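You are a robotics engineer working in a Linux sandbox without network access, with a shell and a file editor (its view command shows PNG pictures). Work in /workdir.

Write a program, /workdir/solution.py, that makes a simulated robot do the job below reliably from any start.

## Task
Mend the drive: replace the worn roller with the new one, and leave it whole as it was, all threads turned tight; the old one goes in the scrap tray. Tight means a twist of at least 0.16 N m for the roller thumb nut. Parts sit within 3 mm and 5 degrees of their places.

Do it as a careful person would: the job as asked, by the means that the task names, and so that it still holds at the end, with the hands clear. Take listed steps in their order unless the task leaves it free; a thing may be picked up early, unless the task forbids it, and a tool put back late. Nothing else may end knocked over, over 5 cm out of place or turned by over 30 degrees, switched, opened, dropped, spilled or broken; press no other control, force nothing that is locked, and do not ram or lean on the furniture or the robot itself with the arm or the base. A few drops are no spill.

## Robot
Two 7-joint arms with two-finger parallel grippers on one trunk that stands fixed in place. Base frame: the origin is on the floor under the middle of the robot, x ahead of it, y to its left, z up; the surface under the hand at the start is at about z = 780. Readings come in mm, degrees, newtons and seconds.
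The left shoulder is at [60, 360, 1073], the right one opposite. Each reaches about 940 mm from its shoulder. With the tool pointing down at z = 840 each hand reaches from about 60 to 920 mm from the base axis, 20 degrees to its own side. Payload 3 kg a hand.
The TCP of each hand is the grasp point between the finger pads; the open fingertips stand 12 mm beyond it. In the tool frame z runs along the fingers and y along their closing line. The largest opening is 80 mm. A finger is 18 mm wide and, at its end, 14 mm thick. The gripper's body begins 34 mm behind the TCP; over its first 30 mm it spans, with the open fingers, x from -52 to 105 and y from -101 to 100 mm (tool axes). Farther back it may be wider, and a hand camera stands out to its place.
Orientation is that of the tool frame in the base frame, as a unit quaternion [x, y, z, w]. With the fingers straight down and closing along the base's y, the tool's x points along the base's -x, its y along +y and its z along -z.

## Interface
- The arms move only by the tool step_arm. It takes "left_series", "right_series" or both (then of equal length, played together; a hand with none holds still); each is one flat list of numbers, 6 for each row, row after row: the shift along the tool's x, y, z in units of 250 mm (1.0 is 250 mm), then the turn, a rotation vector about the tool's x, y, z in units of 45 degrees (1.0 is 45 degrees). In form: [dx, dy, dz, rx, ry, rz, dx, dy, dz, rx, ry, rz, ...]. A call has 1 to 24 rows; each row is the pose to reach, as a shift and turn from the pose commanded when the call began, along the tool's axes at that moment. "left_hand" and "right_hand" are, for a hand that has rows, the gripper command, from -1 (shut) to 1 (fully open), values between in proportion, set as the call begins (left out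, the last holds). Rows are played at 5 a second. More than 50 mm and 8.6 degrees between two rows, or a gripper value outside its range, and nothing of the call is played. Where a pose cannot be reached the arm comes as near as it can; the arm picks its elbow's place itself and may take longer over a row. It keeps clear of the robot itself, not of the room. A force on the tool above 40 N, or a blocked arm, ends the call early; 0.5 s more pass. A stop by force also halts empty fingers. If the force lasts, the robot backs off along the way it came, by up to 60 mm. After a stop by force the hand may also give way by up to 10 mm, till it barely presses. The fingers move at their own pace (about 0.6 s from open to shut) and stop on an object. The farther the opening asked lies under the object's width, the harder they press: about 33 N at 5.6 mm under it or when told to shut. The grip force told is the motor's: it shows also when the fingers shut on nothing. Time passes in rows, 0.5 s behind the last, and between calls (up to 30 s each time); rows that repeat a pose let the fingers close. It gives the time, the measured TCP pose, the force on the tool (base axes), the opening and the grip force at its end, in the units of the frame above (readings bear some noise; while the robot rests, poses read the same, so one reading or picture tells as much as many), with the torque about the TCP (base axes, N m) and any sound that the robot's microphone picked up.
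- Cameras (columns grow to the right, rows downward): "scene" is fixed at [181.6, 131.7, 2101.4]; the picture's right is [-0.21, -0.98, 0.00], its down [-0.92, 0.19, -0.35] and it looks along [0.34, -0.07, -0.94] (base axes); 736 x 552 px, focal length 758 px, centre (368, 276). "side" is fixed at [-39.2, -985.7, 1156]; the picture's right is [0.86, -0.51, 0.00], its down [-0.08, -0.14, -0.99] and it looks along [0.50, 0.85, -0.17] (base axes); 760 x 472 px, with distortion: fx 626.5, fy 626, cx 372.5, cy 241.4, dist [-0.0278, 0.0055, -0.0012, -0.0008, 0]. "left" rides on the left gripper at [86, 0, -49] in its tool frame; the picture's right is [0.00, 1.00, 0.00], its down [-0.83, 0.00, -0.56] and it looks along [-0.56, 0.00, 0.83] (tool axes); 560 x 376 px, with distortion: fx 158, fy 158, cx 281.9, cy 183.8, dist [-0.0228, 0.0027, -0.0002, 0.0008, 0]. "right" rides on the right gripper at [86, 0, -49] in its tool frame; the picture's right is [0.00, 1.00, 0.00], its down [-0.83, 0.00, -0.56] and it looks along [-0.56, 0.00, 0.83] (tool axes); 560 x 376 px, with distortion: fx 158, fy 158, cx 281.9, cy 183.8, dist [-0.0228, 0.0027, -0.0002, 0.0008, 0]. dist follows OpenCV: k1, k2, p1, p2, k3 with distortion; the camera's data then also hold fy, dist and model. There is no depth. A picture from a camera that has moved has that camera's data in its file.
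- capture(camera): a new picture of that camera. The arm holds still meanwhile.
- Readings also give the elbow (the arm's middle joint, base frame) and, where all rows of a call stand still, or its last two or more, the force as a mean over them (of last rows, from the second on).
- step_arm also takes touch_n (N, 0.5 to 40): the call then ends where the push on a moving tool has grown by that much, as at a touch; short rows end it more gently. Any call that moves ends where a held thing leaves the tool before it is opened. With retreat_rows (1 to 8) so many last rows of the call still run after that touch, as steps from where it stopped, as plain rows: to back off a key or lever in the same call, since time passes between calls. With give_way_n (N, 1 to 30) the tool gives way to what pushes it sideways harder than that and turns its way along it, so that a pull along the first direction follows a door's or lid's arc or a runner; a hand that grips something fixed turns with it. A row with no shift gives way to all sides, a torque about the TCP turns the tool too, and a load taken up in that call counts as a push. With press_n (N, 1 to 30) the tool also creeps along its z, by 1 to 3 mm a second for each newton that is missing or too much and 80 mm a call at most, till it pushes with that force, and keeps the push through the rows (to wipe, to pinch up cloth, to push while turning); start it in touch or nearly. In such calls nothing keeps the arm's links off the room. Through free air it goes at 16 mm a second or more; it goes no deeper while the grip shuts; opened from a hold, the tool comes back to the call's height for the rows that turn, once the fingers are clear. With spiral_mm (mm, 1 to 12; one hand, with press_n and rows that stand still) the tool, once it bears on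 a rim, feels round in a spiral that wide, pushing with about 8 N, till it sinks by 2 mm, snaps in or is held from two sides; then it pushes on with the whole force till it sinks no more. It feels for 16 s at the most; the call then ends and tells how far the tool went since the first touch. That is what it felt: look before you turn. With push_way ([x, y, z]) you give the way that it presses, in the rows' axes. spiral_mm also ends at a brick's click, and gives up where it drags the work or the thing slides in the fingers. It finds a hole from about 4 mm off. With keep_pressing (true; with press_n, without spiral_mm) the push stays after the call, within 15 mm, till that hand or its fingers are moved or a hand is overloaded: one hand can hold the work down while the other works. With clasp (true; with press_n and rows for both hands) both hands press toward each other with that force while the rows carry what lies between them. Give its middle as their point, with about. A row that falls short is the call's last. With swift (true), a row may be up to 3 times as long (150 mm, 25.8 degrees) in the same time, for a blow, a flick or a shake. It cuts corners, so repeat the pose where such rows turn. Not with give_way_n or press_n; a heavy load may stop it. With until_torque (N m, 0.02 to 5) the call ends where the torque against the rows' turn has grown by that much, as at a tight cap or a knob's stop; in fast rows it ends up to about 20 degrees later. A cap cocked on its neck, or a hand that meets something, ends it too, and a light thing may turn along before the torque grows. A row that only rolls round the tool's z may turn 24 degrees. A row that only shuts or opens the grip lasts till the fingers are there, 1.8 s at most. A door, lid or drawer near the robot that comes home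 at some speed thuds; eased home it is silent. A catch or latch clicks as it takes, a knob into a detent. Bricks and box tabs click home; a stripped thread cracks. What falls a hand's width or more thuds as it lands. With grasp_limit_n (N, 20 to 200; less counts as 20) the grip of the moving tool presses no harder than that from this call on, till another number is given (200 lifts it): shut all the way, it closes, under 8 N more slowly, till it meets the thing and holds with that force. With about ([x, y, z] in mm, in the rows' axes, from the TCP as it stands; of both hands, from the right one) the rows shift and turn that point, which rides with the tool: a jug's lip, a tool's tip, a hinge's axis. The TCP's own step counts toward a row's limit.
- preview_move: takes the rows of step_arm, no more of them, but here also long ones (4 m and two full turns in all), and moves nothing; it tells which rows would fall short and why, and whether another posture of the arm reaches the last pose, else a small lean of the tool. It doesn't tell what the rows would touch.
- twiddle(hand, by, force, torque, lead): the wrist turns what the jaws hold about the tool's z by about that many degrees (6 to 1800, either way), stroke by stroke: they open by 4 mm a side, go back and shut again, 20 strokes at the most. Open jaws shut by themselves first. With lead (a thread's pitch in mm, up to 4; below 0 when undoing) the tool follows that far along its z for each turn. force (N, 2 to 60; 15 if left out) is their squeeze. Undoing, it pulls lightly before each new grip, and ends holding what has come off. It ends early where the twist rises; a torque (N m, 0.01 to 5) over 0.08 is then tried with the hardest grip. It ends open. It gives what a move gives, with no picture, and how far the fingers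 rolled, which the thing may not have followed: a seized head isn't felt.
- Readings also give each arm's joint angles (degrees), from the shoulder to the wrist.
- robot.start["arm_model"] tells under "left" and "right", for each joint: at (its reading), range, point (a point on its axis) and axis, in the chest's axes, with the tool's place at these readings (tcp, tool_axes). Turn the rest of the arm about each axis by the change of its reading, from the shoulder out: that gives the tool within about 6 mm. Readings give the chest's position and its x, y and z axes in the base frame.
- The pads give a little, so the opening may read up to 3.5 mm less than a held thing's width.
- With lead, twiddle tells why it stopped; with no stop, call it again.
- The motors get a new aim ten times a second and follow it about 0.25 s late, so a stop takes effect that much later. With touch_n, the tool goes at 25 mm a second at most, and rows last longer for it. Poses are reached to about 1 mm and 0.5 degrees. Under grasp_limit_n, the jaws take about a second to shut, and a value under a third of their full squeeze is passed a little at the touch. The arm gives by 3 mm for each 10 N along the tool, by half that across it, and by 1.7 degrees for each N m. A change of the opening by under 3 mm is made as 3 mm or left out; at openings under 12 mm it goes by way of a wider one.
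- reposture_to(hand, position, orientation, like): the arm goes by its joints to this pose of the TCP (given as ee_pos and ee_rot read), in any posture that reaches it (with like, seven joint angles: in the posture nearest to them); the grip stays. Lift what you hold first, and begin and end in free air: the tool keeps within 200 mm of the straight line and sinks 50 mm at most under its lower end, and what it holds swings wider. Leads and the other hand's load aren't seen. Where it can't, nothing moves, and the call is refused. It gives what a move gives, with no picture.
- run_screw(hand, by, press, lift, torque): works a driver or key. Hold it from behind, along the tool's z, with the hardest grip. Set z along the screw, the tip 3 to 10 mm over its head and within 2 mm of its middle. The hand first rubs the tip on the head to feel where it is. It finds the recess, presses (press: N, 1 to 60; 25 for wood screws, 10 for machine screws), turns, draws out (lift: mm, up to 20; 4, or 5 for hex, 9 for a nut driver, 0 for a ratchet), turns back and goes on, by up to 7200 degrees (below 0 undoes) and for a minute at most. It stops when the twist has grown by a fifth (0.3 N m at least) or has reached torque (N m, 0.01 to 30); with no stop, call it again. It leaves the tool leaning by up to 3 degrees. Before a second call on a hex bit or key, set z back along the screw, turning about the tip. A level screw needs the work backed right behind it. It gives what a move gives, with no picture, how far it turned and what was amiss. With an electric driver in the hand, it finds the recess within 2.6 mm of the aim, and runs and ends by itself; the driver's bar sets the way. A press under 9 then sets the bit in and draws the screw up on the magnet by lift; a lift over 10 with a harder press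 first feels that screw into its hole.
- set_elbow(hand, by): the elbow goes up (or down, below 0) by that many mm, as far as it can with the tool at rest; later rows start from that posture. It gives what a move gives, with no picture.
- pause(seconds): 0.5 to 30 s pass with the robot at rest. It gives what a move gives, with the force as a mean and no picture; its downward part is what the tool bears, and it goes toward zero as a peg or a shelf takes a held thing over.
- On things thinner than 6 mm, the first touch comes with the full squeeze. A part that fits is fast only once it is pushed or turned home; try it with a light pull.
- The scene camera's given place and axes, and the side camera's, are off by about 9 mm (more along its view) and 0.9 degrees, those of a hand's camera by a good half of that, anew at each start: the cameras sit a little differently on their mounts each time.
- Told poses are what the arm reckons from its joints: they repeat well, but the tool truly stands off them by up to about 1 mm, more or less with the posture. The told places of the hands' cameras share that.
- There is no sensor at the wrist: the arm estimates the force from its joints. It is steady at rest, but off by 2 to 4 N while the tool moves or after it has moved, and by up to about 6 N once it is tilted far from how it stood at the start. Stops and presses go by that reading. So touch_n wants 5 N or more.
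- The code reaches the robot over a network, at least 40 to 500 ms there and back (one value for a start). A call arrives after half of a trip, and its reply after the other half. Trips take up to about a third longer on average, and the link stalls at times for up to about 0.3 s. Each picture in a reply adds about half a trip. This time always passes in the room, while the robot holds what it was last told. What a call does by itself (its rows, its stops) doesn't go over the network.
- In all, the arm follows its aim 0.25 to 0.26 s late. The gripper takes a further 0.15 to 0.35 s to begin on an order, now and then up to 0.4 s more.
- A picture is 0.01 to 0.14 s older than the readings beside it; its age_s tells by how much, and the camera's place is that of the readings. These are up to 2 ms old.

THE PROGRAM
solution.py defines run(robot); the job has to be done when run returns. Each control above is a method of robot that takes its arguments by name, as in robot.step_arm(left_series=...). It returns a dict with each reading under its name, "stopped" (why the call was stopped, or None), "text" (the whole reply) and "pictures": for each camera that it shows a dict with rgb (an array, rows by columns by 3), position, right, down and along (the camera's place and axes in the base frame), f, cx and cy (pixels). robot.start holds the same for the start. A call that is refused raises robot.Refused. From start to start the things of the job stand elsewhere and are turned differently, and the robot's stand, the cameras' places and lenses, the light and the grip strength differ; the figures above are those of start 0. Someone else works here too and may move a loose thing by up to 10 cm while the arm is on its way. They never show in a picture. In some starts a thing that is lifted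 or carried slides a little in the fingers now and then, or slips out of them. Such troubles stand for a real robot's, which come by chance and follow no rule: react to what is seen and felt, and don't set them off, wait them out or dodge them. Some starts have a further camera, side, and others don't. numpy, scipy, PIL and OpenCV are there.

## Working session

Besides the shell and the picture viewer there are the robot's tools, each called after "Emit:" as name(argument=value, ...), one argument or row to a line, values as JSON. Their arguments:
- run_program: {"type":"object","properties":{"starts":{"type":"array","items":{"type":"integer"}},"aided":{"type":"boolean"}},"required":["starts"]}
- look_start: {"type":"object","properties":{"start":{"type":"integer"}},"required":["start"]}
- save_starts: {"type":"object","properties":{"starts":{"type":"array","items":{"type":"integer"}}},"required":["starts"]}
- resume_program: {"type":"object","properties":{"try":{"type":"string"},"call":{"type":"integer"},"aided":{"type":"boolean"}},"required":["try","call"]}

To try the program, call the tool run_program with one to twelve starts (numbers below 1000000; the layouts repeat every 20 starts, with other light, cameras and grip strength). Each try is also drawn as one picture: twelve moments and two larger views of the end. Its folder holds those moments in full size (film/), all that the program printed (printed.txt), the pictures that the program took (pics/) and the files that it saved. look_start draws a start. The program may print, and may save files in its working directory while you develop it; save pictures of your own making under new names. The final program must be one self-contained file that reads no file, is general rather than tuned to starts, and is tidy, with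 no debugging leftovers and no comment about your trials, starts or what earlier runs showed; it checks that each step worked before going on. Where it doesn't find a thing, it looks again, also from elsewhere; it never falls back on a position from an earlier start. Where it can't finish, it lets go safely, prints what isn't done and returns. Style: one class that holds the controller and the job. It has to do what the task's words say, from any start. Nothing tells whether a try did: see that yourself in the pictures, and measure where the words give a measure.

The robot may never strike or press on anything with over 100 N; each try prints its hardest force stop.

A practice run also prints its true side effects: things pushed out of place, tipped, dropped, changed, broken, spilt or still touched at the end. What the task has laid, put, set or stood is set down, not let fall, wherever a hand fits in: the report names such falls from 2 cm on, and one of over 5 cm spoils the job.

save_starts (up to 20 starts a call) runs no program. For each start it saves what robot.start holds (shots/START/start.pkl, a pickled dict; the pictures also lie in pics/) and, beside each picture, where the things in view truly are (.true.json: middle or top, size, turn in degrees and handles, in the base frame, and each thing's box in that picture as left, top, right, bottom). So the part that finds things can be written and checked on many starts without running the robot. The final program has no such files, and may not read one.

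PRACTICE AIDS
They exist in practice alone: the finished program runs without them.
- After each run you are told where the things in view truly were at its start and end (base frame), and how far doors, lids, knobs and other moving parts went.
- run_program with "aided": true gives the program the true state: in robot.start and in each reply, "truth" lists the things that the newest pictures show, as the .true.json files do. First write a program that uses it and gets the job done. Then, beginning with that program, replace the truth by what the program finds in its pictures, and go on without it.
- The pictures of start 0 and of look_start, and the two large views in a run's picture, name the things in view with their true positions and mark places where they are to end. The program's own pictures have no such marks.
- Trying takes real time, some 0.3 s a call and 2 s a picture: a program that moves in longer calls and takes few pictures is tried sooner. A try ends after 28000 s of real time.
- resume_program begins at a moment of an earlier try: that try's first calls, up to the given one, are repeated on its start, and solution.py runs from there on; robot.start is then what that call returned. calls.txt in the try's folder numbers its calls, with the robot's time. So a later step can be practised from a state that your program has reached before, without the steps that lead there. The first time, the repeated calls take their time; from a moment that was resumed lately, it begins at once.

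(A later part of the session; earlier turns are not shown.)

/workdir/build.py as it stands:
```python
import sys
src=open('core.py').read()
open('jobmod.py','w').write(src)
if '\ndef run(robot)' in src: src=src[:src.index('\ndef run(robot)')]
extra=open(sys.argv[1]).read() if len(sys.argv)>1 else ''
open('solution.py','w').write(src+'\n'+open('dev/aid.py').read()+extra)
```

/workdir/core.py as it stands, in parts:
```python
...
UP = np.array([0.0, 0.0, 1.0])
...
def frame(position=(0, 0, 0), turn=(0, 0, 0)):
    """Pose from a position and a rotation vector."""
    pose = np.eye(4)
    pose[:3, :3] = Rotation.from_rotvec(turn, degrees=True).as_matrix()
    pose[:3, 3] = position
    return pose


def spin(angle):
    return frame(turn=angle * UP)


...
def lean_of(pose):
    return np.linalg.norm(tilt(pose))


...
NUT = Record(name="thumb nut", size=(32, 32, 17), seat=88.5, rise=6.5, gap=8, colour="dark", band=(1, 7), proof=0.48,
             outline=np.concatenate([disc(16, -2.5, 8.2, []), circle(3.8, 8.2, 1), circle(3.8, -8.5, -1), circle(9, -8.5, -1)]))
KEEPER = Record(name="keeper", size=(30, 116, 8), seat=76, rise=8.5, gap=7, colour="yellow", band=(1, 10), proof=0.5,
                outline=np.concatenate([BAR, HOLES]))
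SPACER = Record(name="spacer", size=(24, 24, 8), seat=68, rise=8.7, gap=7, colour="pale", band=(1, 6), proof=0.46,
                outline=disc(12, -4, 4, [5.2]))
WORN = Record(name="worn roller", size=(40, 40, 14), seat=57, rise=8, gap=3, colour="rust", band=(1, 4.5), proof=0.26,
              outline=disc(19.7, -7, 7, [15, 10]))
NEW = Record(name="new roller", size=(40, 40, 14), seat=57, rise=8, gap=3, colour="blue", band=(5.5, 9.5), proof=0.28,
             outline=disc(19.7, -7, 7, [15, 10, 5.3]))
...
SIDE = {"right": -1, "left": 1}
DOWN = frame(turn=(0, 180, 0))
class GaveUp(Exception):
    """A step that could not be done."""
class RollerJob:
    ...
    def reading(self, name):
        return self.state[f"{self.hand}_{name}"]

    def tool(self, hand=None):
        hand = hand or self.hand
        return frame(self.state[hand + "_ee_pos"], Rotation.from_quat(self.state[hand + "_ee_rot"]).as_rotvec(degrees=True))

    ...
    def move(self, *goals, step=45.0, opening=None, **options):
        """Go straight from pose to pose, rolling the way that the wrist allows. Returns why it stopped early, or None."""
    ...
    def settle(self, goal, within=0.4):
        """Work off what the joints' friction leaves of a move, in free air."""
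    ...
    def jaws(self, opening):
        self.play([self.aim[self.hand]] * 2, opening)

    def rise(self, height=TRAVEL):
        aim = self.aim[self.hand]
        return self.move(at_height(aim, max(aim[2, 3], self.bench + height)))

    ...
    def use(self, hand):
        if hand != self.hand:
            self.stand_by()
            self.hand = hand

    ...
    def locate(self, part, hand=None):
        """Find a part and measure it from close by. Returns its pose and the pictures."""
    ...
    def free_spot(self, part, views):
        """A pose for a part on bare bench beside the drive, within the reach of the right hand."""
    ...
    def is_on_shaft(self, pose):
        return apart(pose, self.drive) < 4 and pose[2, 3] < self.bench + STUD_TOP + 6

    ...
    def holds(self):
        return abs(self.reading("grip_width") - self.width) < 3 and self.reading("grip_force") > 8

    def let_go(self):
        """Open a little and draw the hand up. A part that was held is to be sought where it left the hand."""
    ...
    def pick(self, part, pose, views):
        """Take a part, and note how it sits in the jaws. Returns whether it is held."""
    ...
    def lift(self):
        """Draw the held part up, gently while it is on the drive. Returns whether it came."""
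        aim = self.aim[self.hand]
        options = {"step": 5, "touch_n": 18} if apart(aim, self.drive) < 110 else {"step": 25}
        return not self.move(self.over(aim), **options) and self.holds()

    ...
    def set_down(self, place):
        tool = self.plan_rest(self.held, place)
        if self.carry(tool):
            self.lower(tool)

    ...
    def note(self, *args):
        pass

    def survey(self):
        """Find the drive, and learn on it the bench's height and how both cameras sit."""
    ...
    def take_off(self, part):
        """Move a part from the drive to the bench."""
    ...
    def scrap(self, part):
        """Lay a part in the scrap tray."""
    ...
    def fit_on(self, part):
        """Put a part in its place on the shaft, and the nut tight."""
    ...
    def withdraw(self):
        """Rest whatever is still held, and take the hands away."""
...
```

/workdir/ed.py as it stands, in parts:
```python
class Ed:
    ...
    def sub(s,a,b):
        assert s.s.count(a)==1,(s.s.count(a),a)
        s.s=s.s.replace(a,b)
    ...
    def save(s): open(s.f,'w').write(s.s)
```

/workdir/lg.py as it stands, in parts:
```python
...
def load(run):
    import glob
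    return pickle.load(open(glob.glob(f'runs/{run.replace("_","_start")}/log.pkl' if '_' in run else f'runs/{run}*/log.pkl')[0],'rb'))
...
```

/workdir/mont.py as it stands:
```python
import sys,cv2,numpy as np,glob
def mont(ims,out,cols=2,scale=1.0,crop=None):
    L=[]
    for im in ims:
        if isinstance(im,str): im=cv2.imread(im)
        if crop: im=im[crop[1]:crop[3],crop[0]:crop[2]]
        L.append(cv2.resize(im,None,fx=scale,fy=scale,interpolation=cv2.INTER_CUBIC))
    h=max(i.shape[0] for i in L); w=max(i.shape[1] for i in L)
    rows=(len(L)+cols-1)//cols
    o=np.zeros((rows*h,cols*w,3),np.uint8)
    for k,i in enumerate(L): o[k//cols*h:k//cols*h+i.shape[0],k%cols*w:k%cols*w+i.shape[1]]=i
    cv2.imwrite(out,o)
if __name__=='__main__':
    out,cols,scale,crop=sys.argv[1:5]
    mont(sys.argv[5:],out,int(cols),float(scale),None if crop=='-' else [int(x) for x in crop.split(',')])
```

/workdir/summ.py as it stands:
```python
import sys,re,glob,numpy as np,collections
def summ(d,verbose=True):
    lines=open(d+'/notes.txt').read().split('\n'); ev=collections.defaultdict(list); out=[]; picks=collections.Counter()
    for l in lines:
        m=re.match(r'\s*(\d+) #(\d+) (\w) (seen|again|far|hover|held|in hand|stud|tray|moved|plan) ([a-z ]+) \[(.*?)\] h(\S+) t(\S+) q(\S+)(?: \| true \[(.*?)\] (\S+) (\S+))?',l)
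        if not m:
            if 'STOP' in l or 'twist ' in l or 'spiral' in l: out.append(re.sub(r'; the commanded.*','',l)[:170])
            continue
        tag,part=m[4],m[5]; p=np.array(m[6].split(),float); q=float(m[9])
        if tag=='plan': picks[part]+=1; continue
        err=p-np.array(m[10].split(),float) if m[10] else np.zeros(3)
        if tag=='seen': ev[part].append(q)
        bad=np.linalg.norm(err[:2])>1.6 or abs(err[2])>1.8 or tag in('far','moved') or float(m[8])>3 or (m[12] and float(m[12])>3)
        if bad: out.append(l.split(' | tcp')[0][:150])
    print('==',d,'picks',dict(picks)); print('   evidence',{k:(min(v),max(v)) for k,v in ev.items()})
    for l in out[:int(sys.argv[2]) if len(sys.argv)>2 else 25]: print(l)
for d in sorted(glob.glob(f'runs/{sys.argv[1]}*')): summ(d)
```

```bash
cd /workdir && sed -i "s/if 'STOP' in l or 'twist ' in l or 'spiral' in l:/if 'STOP' in l and 'sank' not in l:/; s/bad=np.linalg.norm(err\[:2\])>1.6 or abs(err\[2\])>1.8/bad=np.linalg.norm(err[:2])>2.6 or abs(err[2])>2.8/; s/or float(m\[8\])>3 or/or (float(m[8])>3 and tag!='tray') or/; s/; print('   evidence'.*$//" summ.py && python summ.py 015 | cut -c1-170
```

```text
== runs/015_start20 picks {'thumb nut': 2, 'keeper': 2, 'spacer': 2, 'worn roller': 1, 'new roller': 1}
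 442 #45 r tray scrap tray [587.2 134.8 792.4] h0.1 t0.0 q0.52 | true [590 135 793] -90.0 0
== runs/015_start21 picks {'thumb nut': 2, 'keeper': 3, 'spacer': 2, 'worn roller': 1, 'new roller': 1}
 549 #66 r hover keeper [ 701.2 -338.7  784.9] h0.0 t0.0 q0.48 | true [ 618 -324  784] -93.0 0
 549 #66 r moved keeper [ 701.2 -338.7  784.9] h0.0 t0.0 q0.00 | true [ 618 -324  784] -93.0 0
== runs/015_start22 picks {'thumb nut': 2, 'keeper': 2, 'spacer': 2, 'worn roller': 1, 'new roller': 1}
   STOP t=359 right [583.6, -231.2, 892.2] 0.0 stopped in row 9 (right hand): the held thing left the tool
== runs/015_start23 picks {'thumb nut': 2, 'keeper': 2, 'spacer': 2, 'worn roller': 2, 'new roller': 1}
   STOP t=449 left [701.4, -1.2, 876.8] 28.2 stopped in row 7 (left hand): the held thing left the tool
== runs/015_start24 picks {'thumb nut': 2, 'keeper': 2, 'spacer': 2, 'worn roller': 1, 'new roller': 1}
== runs/015_start25 picks {'thumb nut': 2, 'keeper': 2, 'spacer': 2, 'worn roller': 1, 'new roller': 1}
== runs/015_start26 picks {'thumb nut': 2, 'keeper': 3, 'spacer': 2, 'worn roller': 1, 'new roller': 2}
   STOP t=318 right [600.4, -338.8, 843.0] 17.4 stopped in row 10 (right hand): the held thing left the tool
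 443 #52 r hover new roller [ 631.9 -283.1  787.7] h0.0 t0.0 q0.42 | true [ 697 -282  787] 72.0 0
 443 #52 r moved new roller [ 631.9 -283.1  787.7] h0.0 t0.0 q0.00 | true [ 697 -282  787] 72.0 0
   STOP t=532 right [632.3, -212.7, 902.8] 0.0 stopped in row 5 (right hand): the held thing left the tool
== runs/015_start27 picks {'thumb nut': 2, 'keeper': 2, 'spacer': 2, 'worn roller': 2, 'new roller': 1}
   STOP t=310 right [710.3, -95.5, 881.7] 21.4 stopped in row 12 (right hand): the held thing left the tool
   STOP t=442 left [691.1, 230.3, 851.1] 0.0 stopped in row 5 (left hand): the held thing left the tool
 456 #47 l seen worn roller [697.7 178.8 795.2] h33.4 t79.0 q0.41 | true [695 176 800] -86.0 51
 464 #49 l seen worn roller [695.5 179.9 793.5] h9.5 t26.0 q0.36 | true [695 176 800] -86.0 51
 473 #51 l again worn roller [695.4 180.  793.9] h9.0 t24.9 q0.32 | true [695 176 800] -86.0 51
 481 #52 l hover worn roller [694.9 179.9 793.4] h8.3 t23.9 q0.44 | true [695 176 800] -86.0 51
 488 #53 l held worn roller [695.  179.7 793.4] h8.0 t25.0 q0.46 | true [694 175 800] -86.0 51
== runs/015_start32 picks {'thumb nut': 3, 'keeper': 2, 'spacer': 2, 'worn roller': 1, 'new roller': 1}
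 482 #50 r seen new roller [584.4 -24.7 789.9] h-0.2 t13.1 q0.90 | true [584 -25 790] 90.0 10
 492 #52 r again new roller [583.3 -24.6 787.6] h-0.2 t0.0 q0.75 | true [584 -25 790] 90.0 10
 500 #53 r hover new roller [583.3 -25.  787.7] h-0.2 t0.0 q0.67 | true [584 -25 790] 90.0 10
 506 #54 r held new roller [583.7 -24.7 787.7] h-0.2 t0.0 q0.43 | true [584 -25 790] 90.0 10
 517 #55 r in hand new roller [650.4 -50.1 863. ] h-0.1 t0.6 q0.54 | true [651 -51 865] 90.0 9
 632 #75 r hover thumb nut [ 661.9 -238.9  788.6] h-0.1 t0.0 q0.42 | true [ 713 -194  788] 90.0 0
 632 #75 r moved thumb nut [ 661.9 -238.9  788.6] h-0.1 t0.0 q0.00 | true [ 713 -194  788] 90.0 0
== runs/015_start33 picks {'thumb nut': 2, 'keeper': 2, 'spacer': 2, 'worn roller': 1, 'new roller': 1}
== runs/015_start36 picks {'thumb nut': 2, 'keeper': 2, 'spacer': 2, 'worn roller': 1, 'new roller': 2}
 468 #52 r hover new roller [662.8 -70.  787.7] h0.0 t0.0 q0.42 | true [ 667 -130  787] -75.0 0
 468 #52 r moved new roller [662.8 -70.  787.7] h0.0 t0.0 q0.00 | true [ 667 -130  787] -75.0 0
== runs/015_start38 picks {'thumb nut': 2, 'keeper': 2, 'spacer': 2, 'worn roller': 1, 'new roller': 1}
```

```bash
cd /workdir && cat lg.py off.py | head -70; ls *.png | head -50; ls dev
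```

```text
import pickle,cv2,numpy as np,sys
from mont import mont
def load(run):
    import glob
    return pickle.load(open(glob.glob(f'runs/{run.replace("_","_start")}/log.pkl' if '_' in run else f'runs/{run}*/log.pkl')[0],'rb'))
def show(L,idx,out,cols=3,scale=1.0,crop=None):
    ims=[]
    for i in idx:
        im=cv2.cvtColor(L[i]['pic']['rgb'],cv2.COLOR_RGB2BGR).copy()
        x,y=(crop[0]+5,crop[1]+15) if crop else (5,15)
        cv2.putText(im,str(i),(x,y),0,0.5,(0,255,255),1)
        ims.append(im)
    mont(ims,out,cols,scale,crop)
if __name__=='__main__':
    L=load(sys.argv[1]); show(L,[int(x) for x in sys.argv[2].split(',')],'v/a.png',int(sys.argv[3]) if len(sys.argv)>3 else 3,float(sys.argv[4]) if len(sys.argv)>4 else 1, [int(x) for x in sys.argv[5].split(',')] if len(sys.argv)>5 else None)
import pickle,numpy as np,cv2,time,sys
from jobmod import *
import lg
class R: pass
TN = {'thumb nut': 'roller thumb nut', 'keeper': 'roller keeper', 'spacer': 'roller spacer'}
BY={p.name:p for p in PARTS}
def job_for(e):
    r=R(); r.start=e['state']; j=RollerJob(r); j.mount=e['mount']; j.drive=e['drive']; j.hand=e['hand']; j.where=dict(e['where']); return j
def views_for(L,idx):
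    vs=[]
    for i in idx:
        e=L[i]; j=job_for(e); vs.append(j.view_of(e['pic'],e['hand']))
    return j,vs
def true(e,part): return e['truth'].get(TN.get(part.name,part.name))
def draw(j,v,part,pose,im,col=(0,255,255),k=1):
    o=placed(part.outline,pose); sight=v.pose[:3,3]-o[:,0]
    f=np.einsum("nkj,nj->nk",o[:,2:],sight).max(1)>0
    for p in j.project(v,o[f,0]): cv2.circle(im,(int(round((p[0]+.5)*k-.5)),int(round((p[1]+.5)*k-.5))),1,col,-1)
def crop(j,v,part,pose,raw,half=40,k=5,extra=None):
    im=cv2.resize(cv2.cvtColor(raw,cv2.COLOR_RGB2BGR),None,fx=k,fy=k,interpolation=cv2.INTER_CUBIC)
    if pose is not None and part is not None: draw(j,v,part,pose,im,(0,255,255),k)
    if extra is not None: draw(j,v,part,extra,im,(0,0,255),k)
    c=(j.project(v,pose[None,:3,3])[0]*k).astype(int); im=np.pad(im,((half*k,)*2,(half*k,)*2,(0,0)))
    c=np.clip(c,0,[im.shape[1]-2*half*k,im.shape[0]-2*half*k])
    return im[c[1]:c[1]+2*half*k,c[0]:c[0]+2*half*k]
aid.py
core_v1.py
core_v2.py
drop.py
e1.py
e2.py
e3.py
e4.py
e5.py
e6.py
e7.py
finder0.py
lib.pyls: cannot access '*.png': No such file or directory
```

```bash
cd /workdir && ls v | head -80 | tr '\n' ' '; python - <<'E'
import cv2,glob
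f=sorted(glob.glob('runs/014_start10/film/*'))
im=cv2.imread(f[0]); print(im.shape)
cv2.imwrite('v/a.png',im)
E
```

```text
a.png b.png sc0.png sc12.png sc16.png sc4.png sc8.png (400, 640, 3)
```

```bash
cd /workdir && ls shots/10 shots/10/pics 2>/dev/null; python - <<'E'
import cv2,glob,pickle
s=pickle.load(open('shots/10/start.pkl','rb'))
im=cv2.cvtColor(s['pictures']['scene']['rgb'],cv2.COLOR_RGB2BGR)
cv2.imwrite('v/a.png',cv2.resize(im[:260,120:520],None,fx=3,fy=3,interpolation=cv2.INTER_CUBIC))
E
```

```text
shots/10:
pics
start.pkl

shots/10/pics:
000_left.json
000_left.png
000_left.true.json
000_right.json
000_right.png
000_right.true.json
000_scene.json
000_scene.png
000_scene.true.json
000_side.json
000_side.png
000_side.true.json
```

View /workdir/v/a.png

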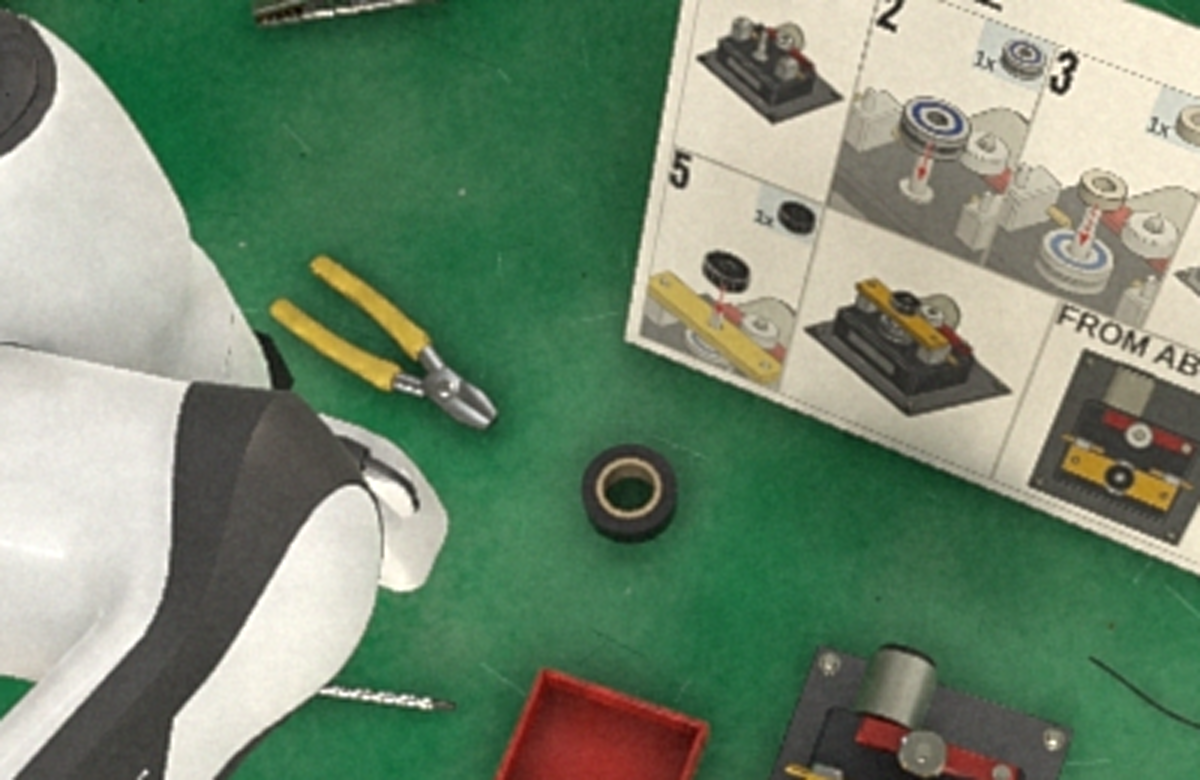

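```bash
cd /workdir && cat t8.py; cat dev/drop.py; cat ed.py
```

```text
from off import *
for run,idx,part in (('012_4',[55,56],NEW),('012_13',[98,99],SPACER),('012_13',[192,193],KEEPER),('012_13',[212,213],KEEPER),('012_16',[76,77],SPACER),('012_16',[101,102],KEEPER),('012_16',[139,140],NUT),('011_12',[72,73],SPACER),('011_12',[54,55],NEW),('010',[17,18],NUT),('010',[12,13],NUT)):
    L=lg.load(run); j,vs=views_for(L,idx); t=true(L[idx[-1]],part); t0=time.time()
    g=j.search(vs,part,np.array(t['centre'])+[5,5,0],(120,160),2)+([j.seat(NUT)] if run=='010' else [])
    p,ev=max((j.measure(vs,part,x) for x in g),key=second); p2,ev2=j.tumble(vs,part,[p]); t1=time.time()
    try:
        tool,op,w=j.plan_grip(part,p2); plan='h%.0f lean%.0f op%.0f w%.0f z%.0f clr%.1f'%(heading(tool),lean_of(tool),op,w,tool[2,3],j.clearance(tool,op,j.obstacles(part)))
    except GaveUp as x: plan=str(x)
    print(run,part.name,'true t',t['tilt'],'| d%.1f t%.0f e%.2f | d%.1f t%.0f zz%.1f e%.2f |'%(np.linalg.norm(p[:3,3]-t['centre']),lean_of(p),ev,np.linalg.norm(p2[:3,3]-t['centre']),lean_of(p2),p2[2,2],ev2),plan,'%.1fs %.1fs'%(t1-t0,time.time()-t1))

class Drop(Dbg):
    """Practice: let parts go over the drive, then recover them."""
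    def drop(self, part, rng):
        pose, views = self.locate(part)
        if self.hand == 'right' and lean_of(pose) < 1 and self.pick(part, pose, views) and self.lift():
            r = rng.uniform(8, 85); a = rng.uniform(-150, -40)
            at = self.drive @ frame((r*np.cos(np.radians(a)), r*np.sin(np.radians(a)), TRAVEL), (rng.uniform(0, 90))*UP) @ DOWN
            self.carry(at)
            self.note('DROP at %s' % (at[:3, 3]-self.drive[:3, 3]).round())
            self.let_go(); self.robot.pause(seconds=1.5)
            self.look(self.drive[:3, 3], 0, 30, 260)
            self.note('LANDED', part, self.where[part.name], 0)
        else:
            self.let_go()
    def ready(self, part):
        for _ in range(6):
            pose, views = self.locate(part)
            if pose[2, 3] < self.bench+part.size[2]/2+2 and lean_of(pose) < 1 and self.hand == 'right': return
            self.park(part, pose, views)
        raise GaveUp('not ready')
    def practise(self, part, n, rng):
        for k in range(n):
            self.drop(part, rng); self.ready(part); self.note('RECOVERED')
def run(robot):
    job = Drop(robot); rng = np.random.default_rng(int(robot.start['right_ee_pos'][0]*10))
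    try:
        job.survey()
        for part in (NUT, KEEPER, SPACER): job.take_off(part)
        job.scrap(WORN)
        order = [NEW, SPACER, KEEPER, NUT]
        for part in order:
            try:
                job.practise(part, 4, rng)
                if part is not NUT: job.fit_on(part)
            except GaveUp as e:
                job.note('GAVEUP %s' % e); print('gave up', part.name, e)
                if job.held: job.let_go()
    finally:
        pickle.dump(job.log, open('log.pkl', 'wb'))
class Ed:
    def __init__(s,f='core.py'): s.f=f; s.s=open(f).read()
    def sub(s,a,b):
        assert s.s.count(a)==1,(s.s.count(a),a)
        s.s=s.s.replace(a,b)
    def between(s,a,b,new):
        i=s.s.index(a); j=s.s.index(b,i) if b else len(s.s)
        s.s=s.s[:i]+new+s.s[j:]
    def save(s): open(s.f,'w').write(s.s)
```

```bash
cd /workdir && cp core.py dev/core_v3.py && python - <<'E'
from ed import Ed
e=Ed()
e.sub('''    def in_hand(self):
''','''    def turn_over(self):
        """Pass the held part to the other hand, which comes from the opposite side with its jaws crosswise."""
        giver, part = self.hand, self.held
        taker = "left" if giver == "right" else "right"

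        def meet(hand, gap):
            place = (self.drive[0, 3], SIDE[hand] * (part.rise + gap), self.bench + HAND_OVER)
            return frame(place, (-88 * SIDE[hand], 0, 0)) @ spin(90 if hand == "right" else 0) @ DOWN

        if not (self.rise(HAND_OVER) or self.move(meet(giver, 0))) and self.holds():
            self.settle(meet(giver, 0))
            self.hand = taker
            if not self.move(meet(taker, 50), opening=self.width + 20):
                self.settle(meet(taker, 50))
                self.move(meet(taker, 0), step=5, touch_n=10)
                self.jaws(0)
            self.note("handover")
            if self.holds():
                giver, taker = taker, giver
                self.grasp = frame(part.rise * UP) @ DOWN
            self.hand = taker
            self.jaws(self.width + 20)
            self.move(meet(taker, 80))
            self.use(giver)
        self.move(frame(self.tool()[:3, 3]) @ DOWN)

    def in_hand(self):
''')
e.sub('''LOW_TRAVEL = 62.0
''','''LOW_TRAVEL = 62.0
HAND_OVER = 225.0
''')
e.sub('''            if pose[2, 2] < -0.99:
                raise GaveUp("the thumb nut lies upside down")
            if part is NUT and self.is_on_shaft(pose) and lean_of(pose) < 4''','''            if pose[2, 2] < -0.99:
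                if self.pick(part, pose, views) and self.lift():
                    self.turn_over()
                    if self.holds():
                        self.set_down(self.free_spot(part, views))
            elif part is NUT and self.is_on_shaft(pose) and lean_of(pose) < 4''')
e.save()
E
cat > dev/flip.py <<'E'

class Flip(Dbg):
    def flip(self, part):
        pose, views = self.locate(part)
        if self.pick(part, pose, views) and self.lift():
            self.turn_over()
            self.note('FLIPPED %s' % self.reading('joint angles'))
            if self.holds():
                self.set_down(self.free_spot(part, views))
        self.let_go()
def run(robot):
    job = Flip(robot)
    try:
        job.survey()
        for part in (NUT, KEEPER, SPACER): job.take_off(part)
        job.scrap(WORN)
        for part in (NUT, NEW, KEEPER):
            job.flip(part)
            job.locate(part)
        for part in (NEW, SPACER, KEEPER, NUT):
            job.fit_on(part)
        job.withdraw()
    except GaveUp as e:
        print('gave up', e)
    finally:
        pickle.dump(job.log, open('log.pkl', 'wb'))
E
python build.py dev/flip.py
```

```text
(no output)
```

Emit:
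run_program(
  starts=[29,30,42],
  aided=true,
)

```text
start 29: the program ran to its end; ended at 1141 s after 756 calls; force stops 0; side effects: none; picture: runs/016_start29/film.png
truly, at the start (base frame, mm): new roller middle [769.0, -193.0, 787.0], turned -35.0 degrees; roller spacer middle [751.0, 0.0, 848.0], turned -90.0 degrees; roller keeper middle [751.0, 0.0, 856.0], turned -90.0 degrees; roller thumb nut middle [751.0, 0.0, 869.0], turned -90.0 degrees; worn roller middle [751.0, 0.0, 837.0], turned -90.0 degrees; scrap tray top [740.0, 185.0, 784.0], turned -90.0 degrees; scrap tray middle [740.0, 185.0, 793.0], turned -90.0 degrees; cross screwdriver middle [730.0, 385.0, 795.0], turned -77.0 degrees
truly, at the end (base frame, mm): 
truly, parts that move: circuit breaker lever turns from 0 (shut) to 50 (open) degrees: -0 at the start, -0 to -0 on the way, -0 at the end
gave up the new roller could not be fitted

start 30: the program ran to its end; ended at 1148 s after 558 calls; force stops 0; side effects: none; picture: runs/016_start30/film.png
truly, at the start (base frame, mm): new roller middle [490.0, -44.0, 787.0], turned 36.0 degrees; roller keeper middle [551.0, 100.0, 856.0], turned -90.0 degrees; roller thumb nut middle [551.0, 100.0, 869.0], turned -90.0 degrees; worn roller middle [551.0, 100.0, 837.0], turned -90.0 degrees; scrap tray top [540.0, 285.0, 784.0], turned -90.0 degrees; cross screwdriver middle [530.0, 485.0, 795.0], turned -77.0 degrees; hook-up wire middle [778.0, -113.0, 781.0]; scrap tray middle [540.0, 285.0, 793.0], turned -90.0 degrees; insulating tape middle [724.0, 333.0, 789.0], turned -111.0 degrees; bit case middle [830.0, -295.0, 794.0], turned -85.0 degrees; pliers middle [759.0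, 521.0, 788.0], turned -108.0 degrees
truly, at the end (base frame, mm): new roller middle [551.0, 100.0, 837.0], turned 57.0 degrees; roller keeper middle [551.0, 99.0, 856.0], turned -90.0 degrees; roller thumb nut middle [551.0, 100.0, 869.0], turned -122.0 degrees; worn roller middle [540.0, 285.0, 791.0], turned -89.0 degrees; scrap tray top [540.0, 285.0, 784.0], turned -90.0 degrees; cross screwdriver middle [530.0, 485.0, 795.0], turned -77.0 degrees; scrap tray middle [540.0, 285.0, 793.0], turned -90.0 degrees; insulating tape middle [724.0, 333.0, 789.0], turned -111.0 degrees; pliers middle [759.0, 521.0, 788.0], turned -108.0 degrees
truly, parts that move: circuit breaker lever turns from 0 (shut) to 50 (open) degrees: -0 at the start, -0 to -0 on the way, -0 at the end
   STOP t=648 right [553.3, -190.3, 1006.2] 0.0 stopped in row 4 (right hand): the held thing left the tool; the commanded pose is now the measured one
   STOP t=678 right [595.6, -17.0, 898.6] 6.4 stopped in row 9 (right hand): the held thing left the tool; the commanded pose is now the measured one
   STOP t=701 right [598.2, -22.4, 869.9] 0.0 stopped in row 4 (right hand): the held thing left the tool; the commanded pose is now the measured one

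start 42: the program ran to its end; ended at 1353 s after 698 calls; force stops 0; side effects: none; picture: runs/016_start42/film.png
truly, at the start (base frame, mm): new roller middle [655.0, -232.0, 787.0], turned -54.0 degrees; roller spacer middle [601.0, -100.0, 848.0], turned -90.0 degrees; roller keeper middle [601.0, -100.0, 856.0], turned -90.0 degrees; roller thumb nut middle [601.0, -100.0, 869.0], turned -90.0 degrees; worn roller middle [601.0, -100.0, 837.0], turned -90.0 degrees; scrap tray top [590.0, 85.0, 784.0], turned -90.0 degrees; scrap tray middle [590.0, 85.0, 793.0], turned -90.0 degrees; cross screwdriver middle [580.0, 285.0, 795.0], turned -77.0 degrees; insulating tape middle [774.0, 133.0, 789.0], turned -111.0 degrees
truly, at the end (base frame, mm): new roller middle [601.0, -100.0, 837.0], turned 49.0 degrees; roller spacer middle [602.0, -100.0, 848.0], turned -80.0 degrees; roller keeper middle [601.0, -101.0, 856.0], turned -90.0 degrees; roller thumb nut middle [595.0, -215.0, 788.0], turned 21.0 degrees; worn roller middle [590.0, 86.0, 791.0], turned -90.0 degrees; scrap tray top [590.0, 85.0, 784.0], turned -90.0 degrees; scrap tray middle [590.0, 85.0, 793.0], turned -90.0 degrees; insulating tape middle [774.0, 133.0, 789.0], turned -111.0 degrees; drive leaflet middle [957.0, -61.0, 913.0], turned -92.0 degrees; hook-up wire middle [828.0, -313.0, 781.0]; cross screwdriver middle [580.0, 285.0, 795.0], turned -77.0 degrees; pliers middle [809.0, 321.0, 788.0], turned -108.0 degrees
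truly, parts that move: circuit breaker lever turns from 0 (shut) to 50 (open) degrees: -0 at the start, -0 to -0 on the way, -0 at the end
   STOP t=790 right [698.7, 34.0, 864.7] 0.0 stopped in row 3 (right hand): the held thing left the tool; the commanded pose is now the measured one
   STOP t=832 right [602.3, -99.3, 845.7] 39.3 stopped in row 3 (right hand): it sank and bears again, or is held from two sides; the commanded pose is now t
   STOP t=990 left [549.2, -246.6, 817.8] 0.0 stopped in row 4 (left hand): the held thing left the tool; the commanded pose is now the measured one
gave up the thumb nut was not found
```

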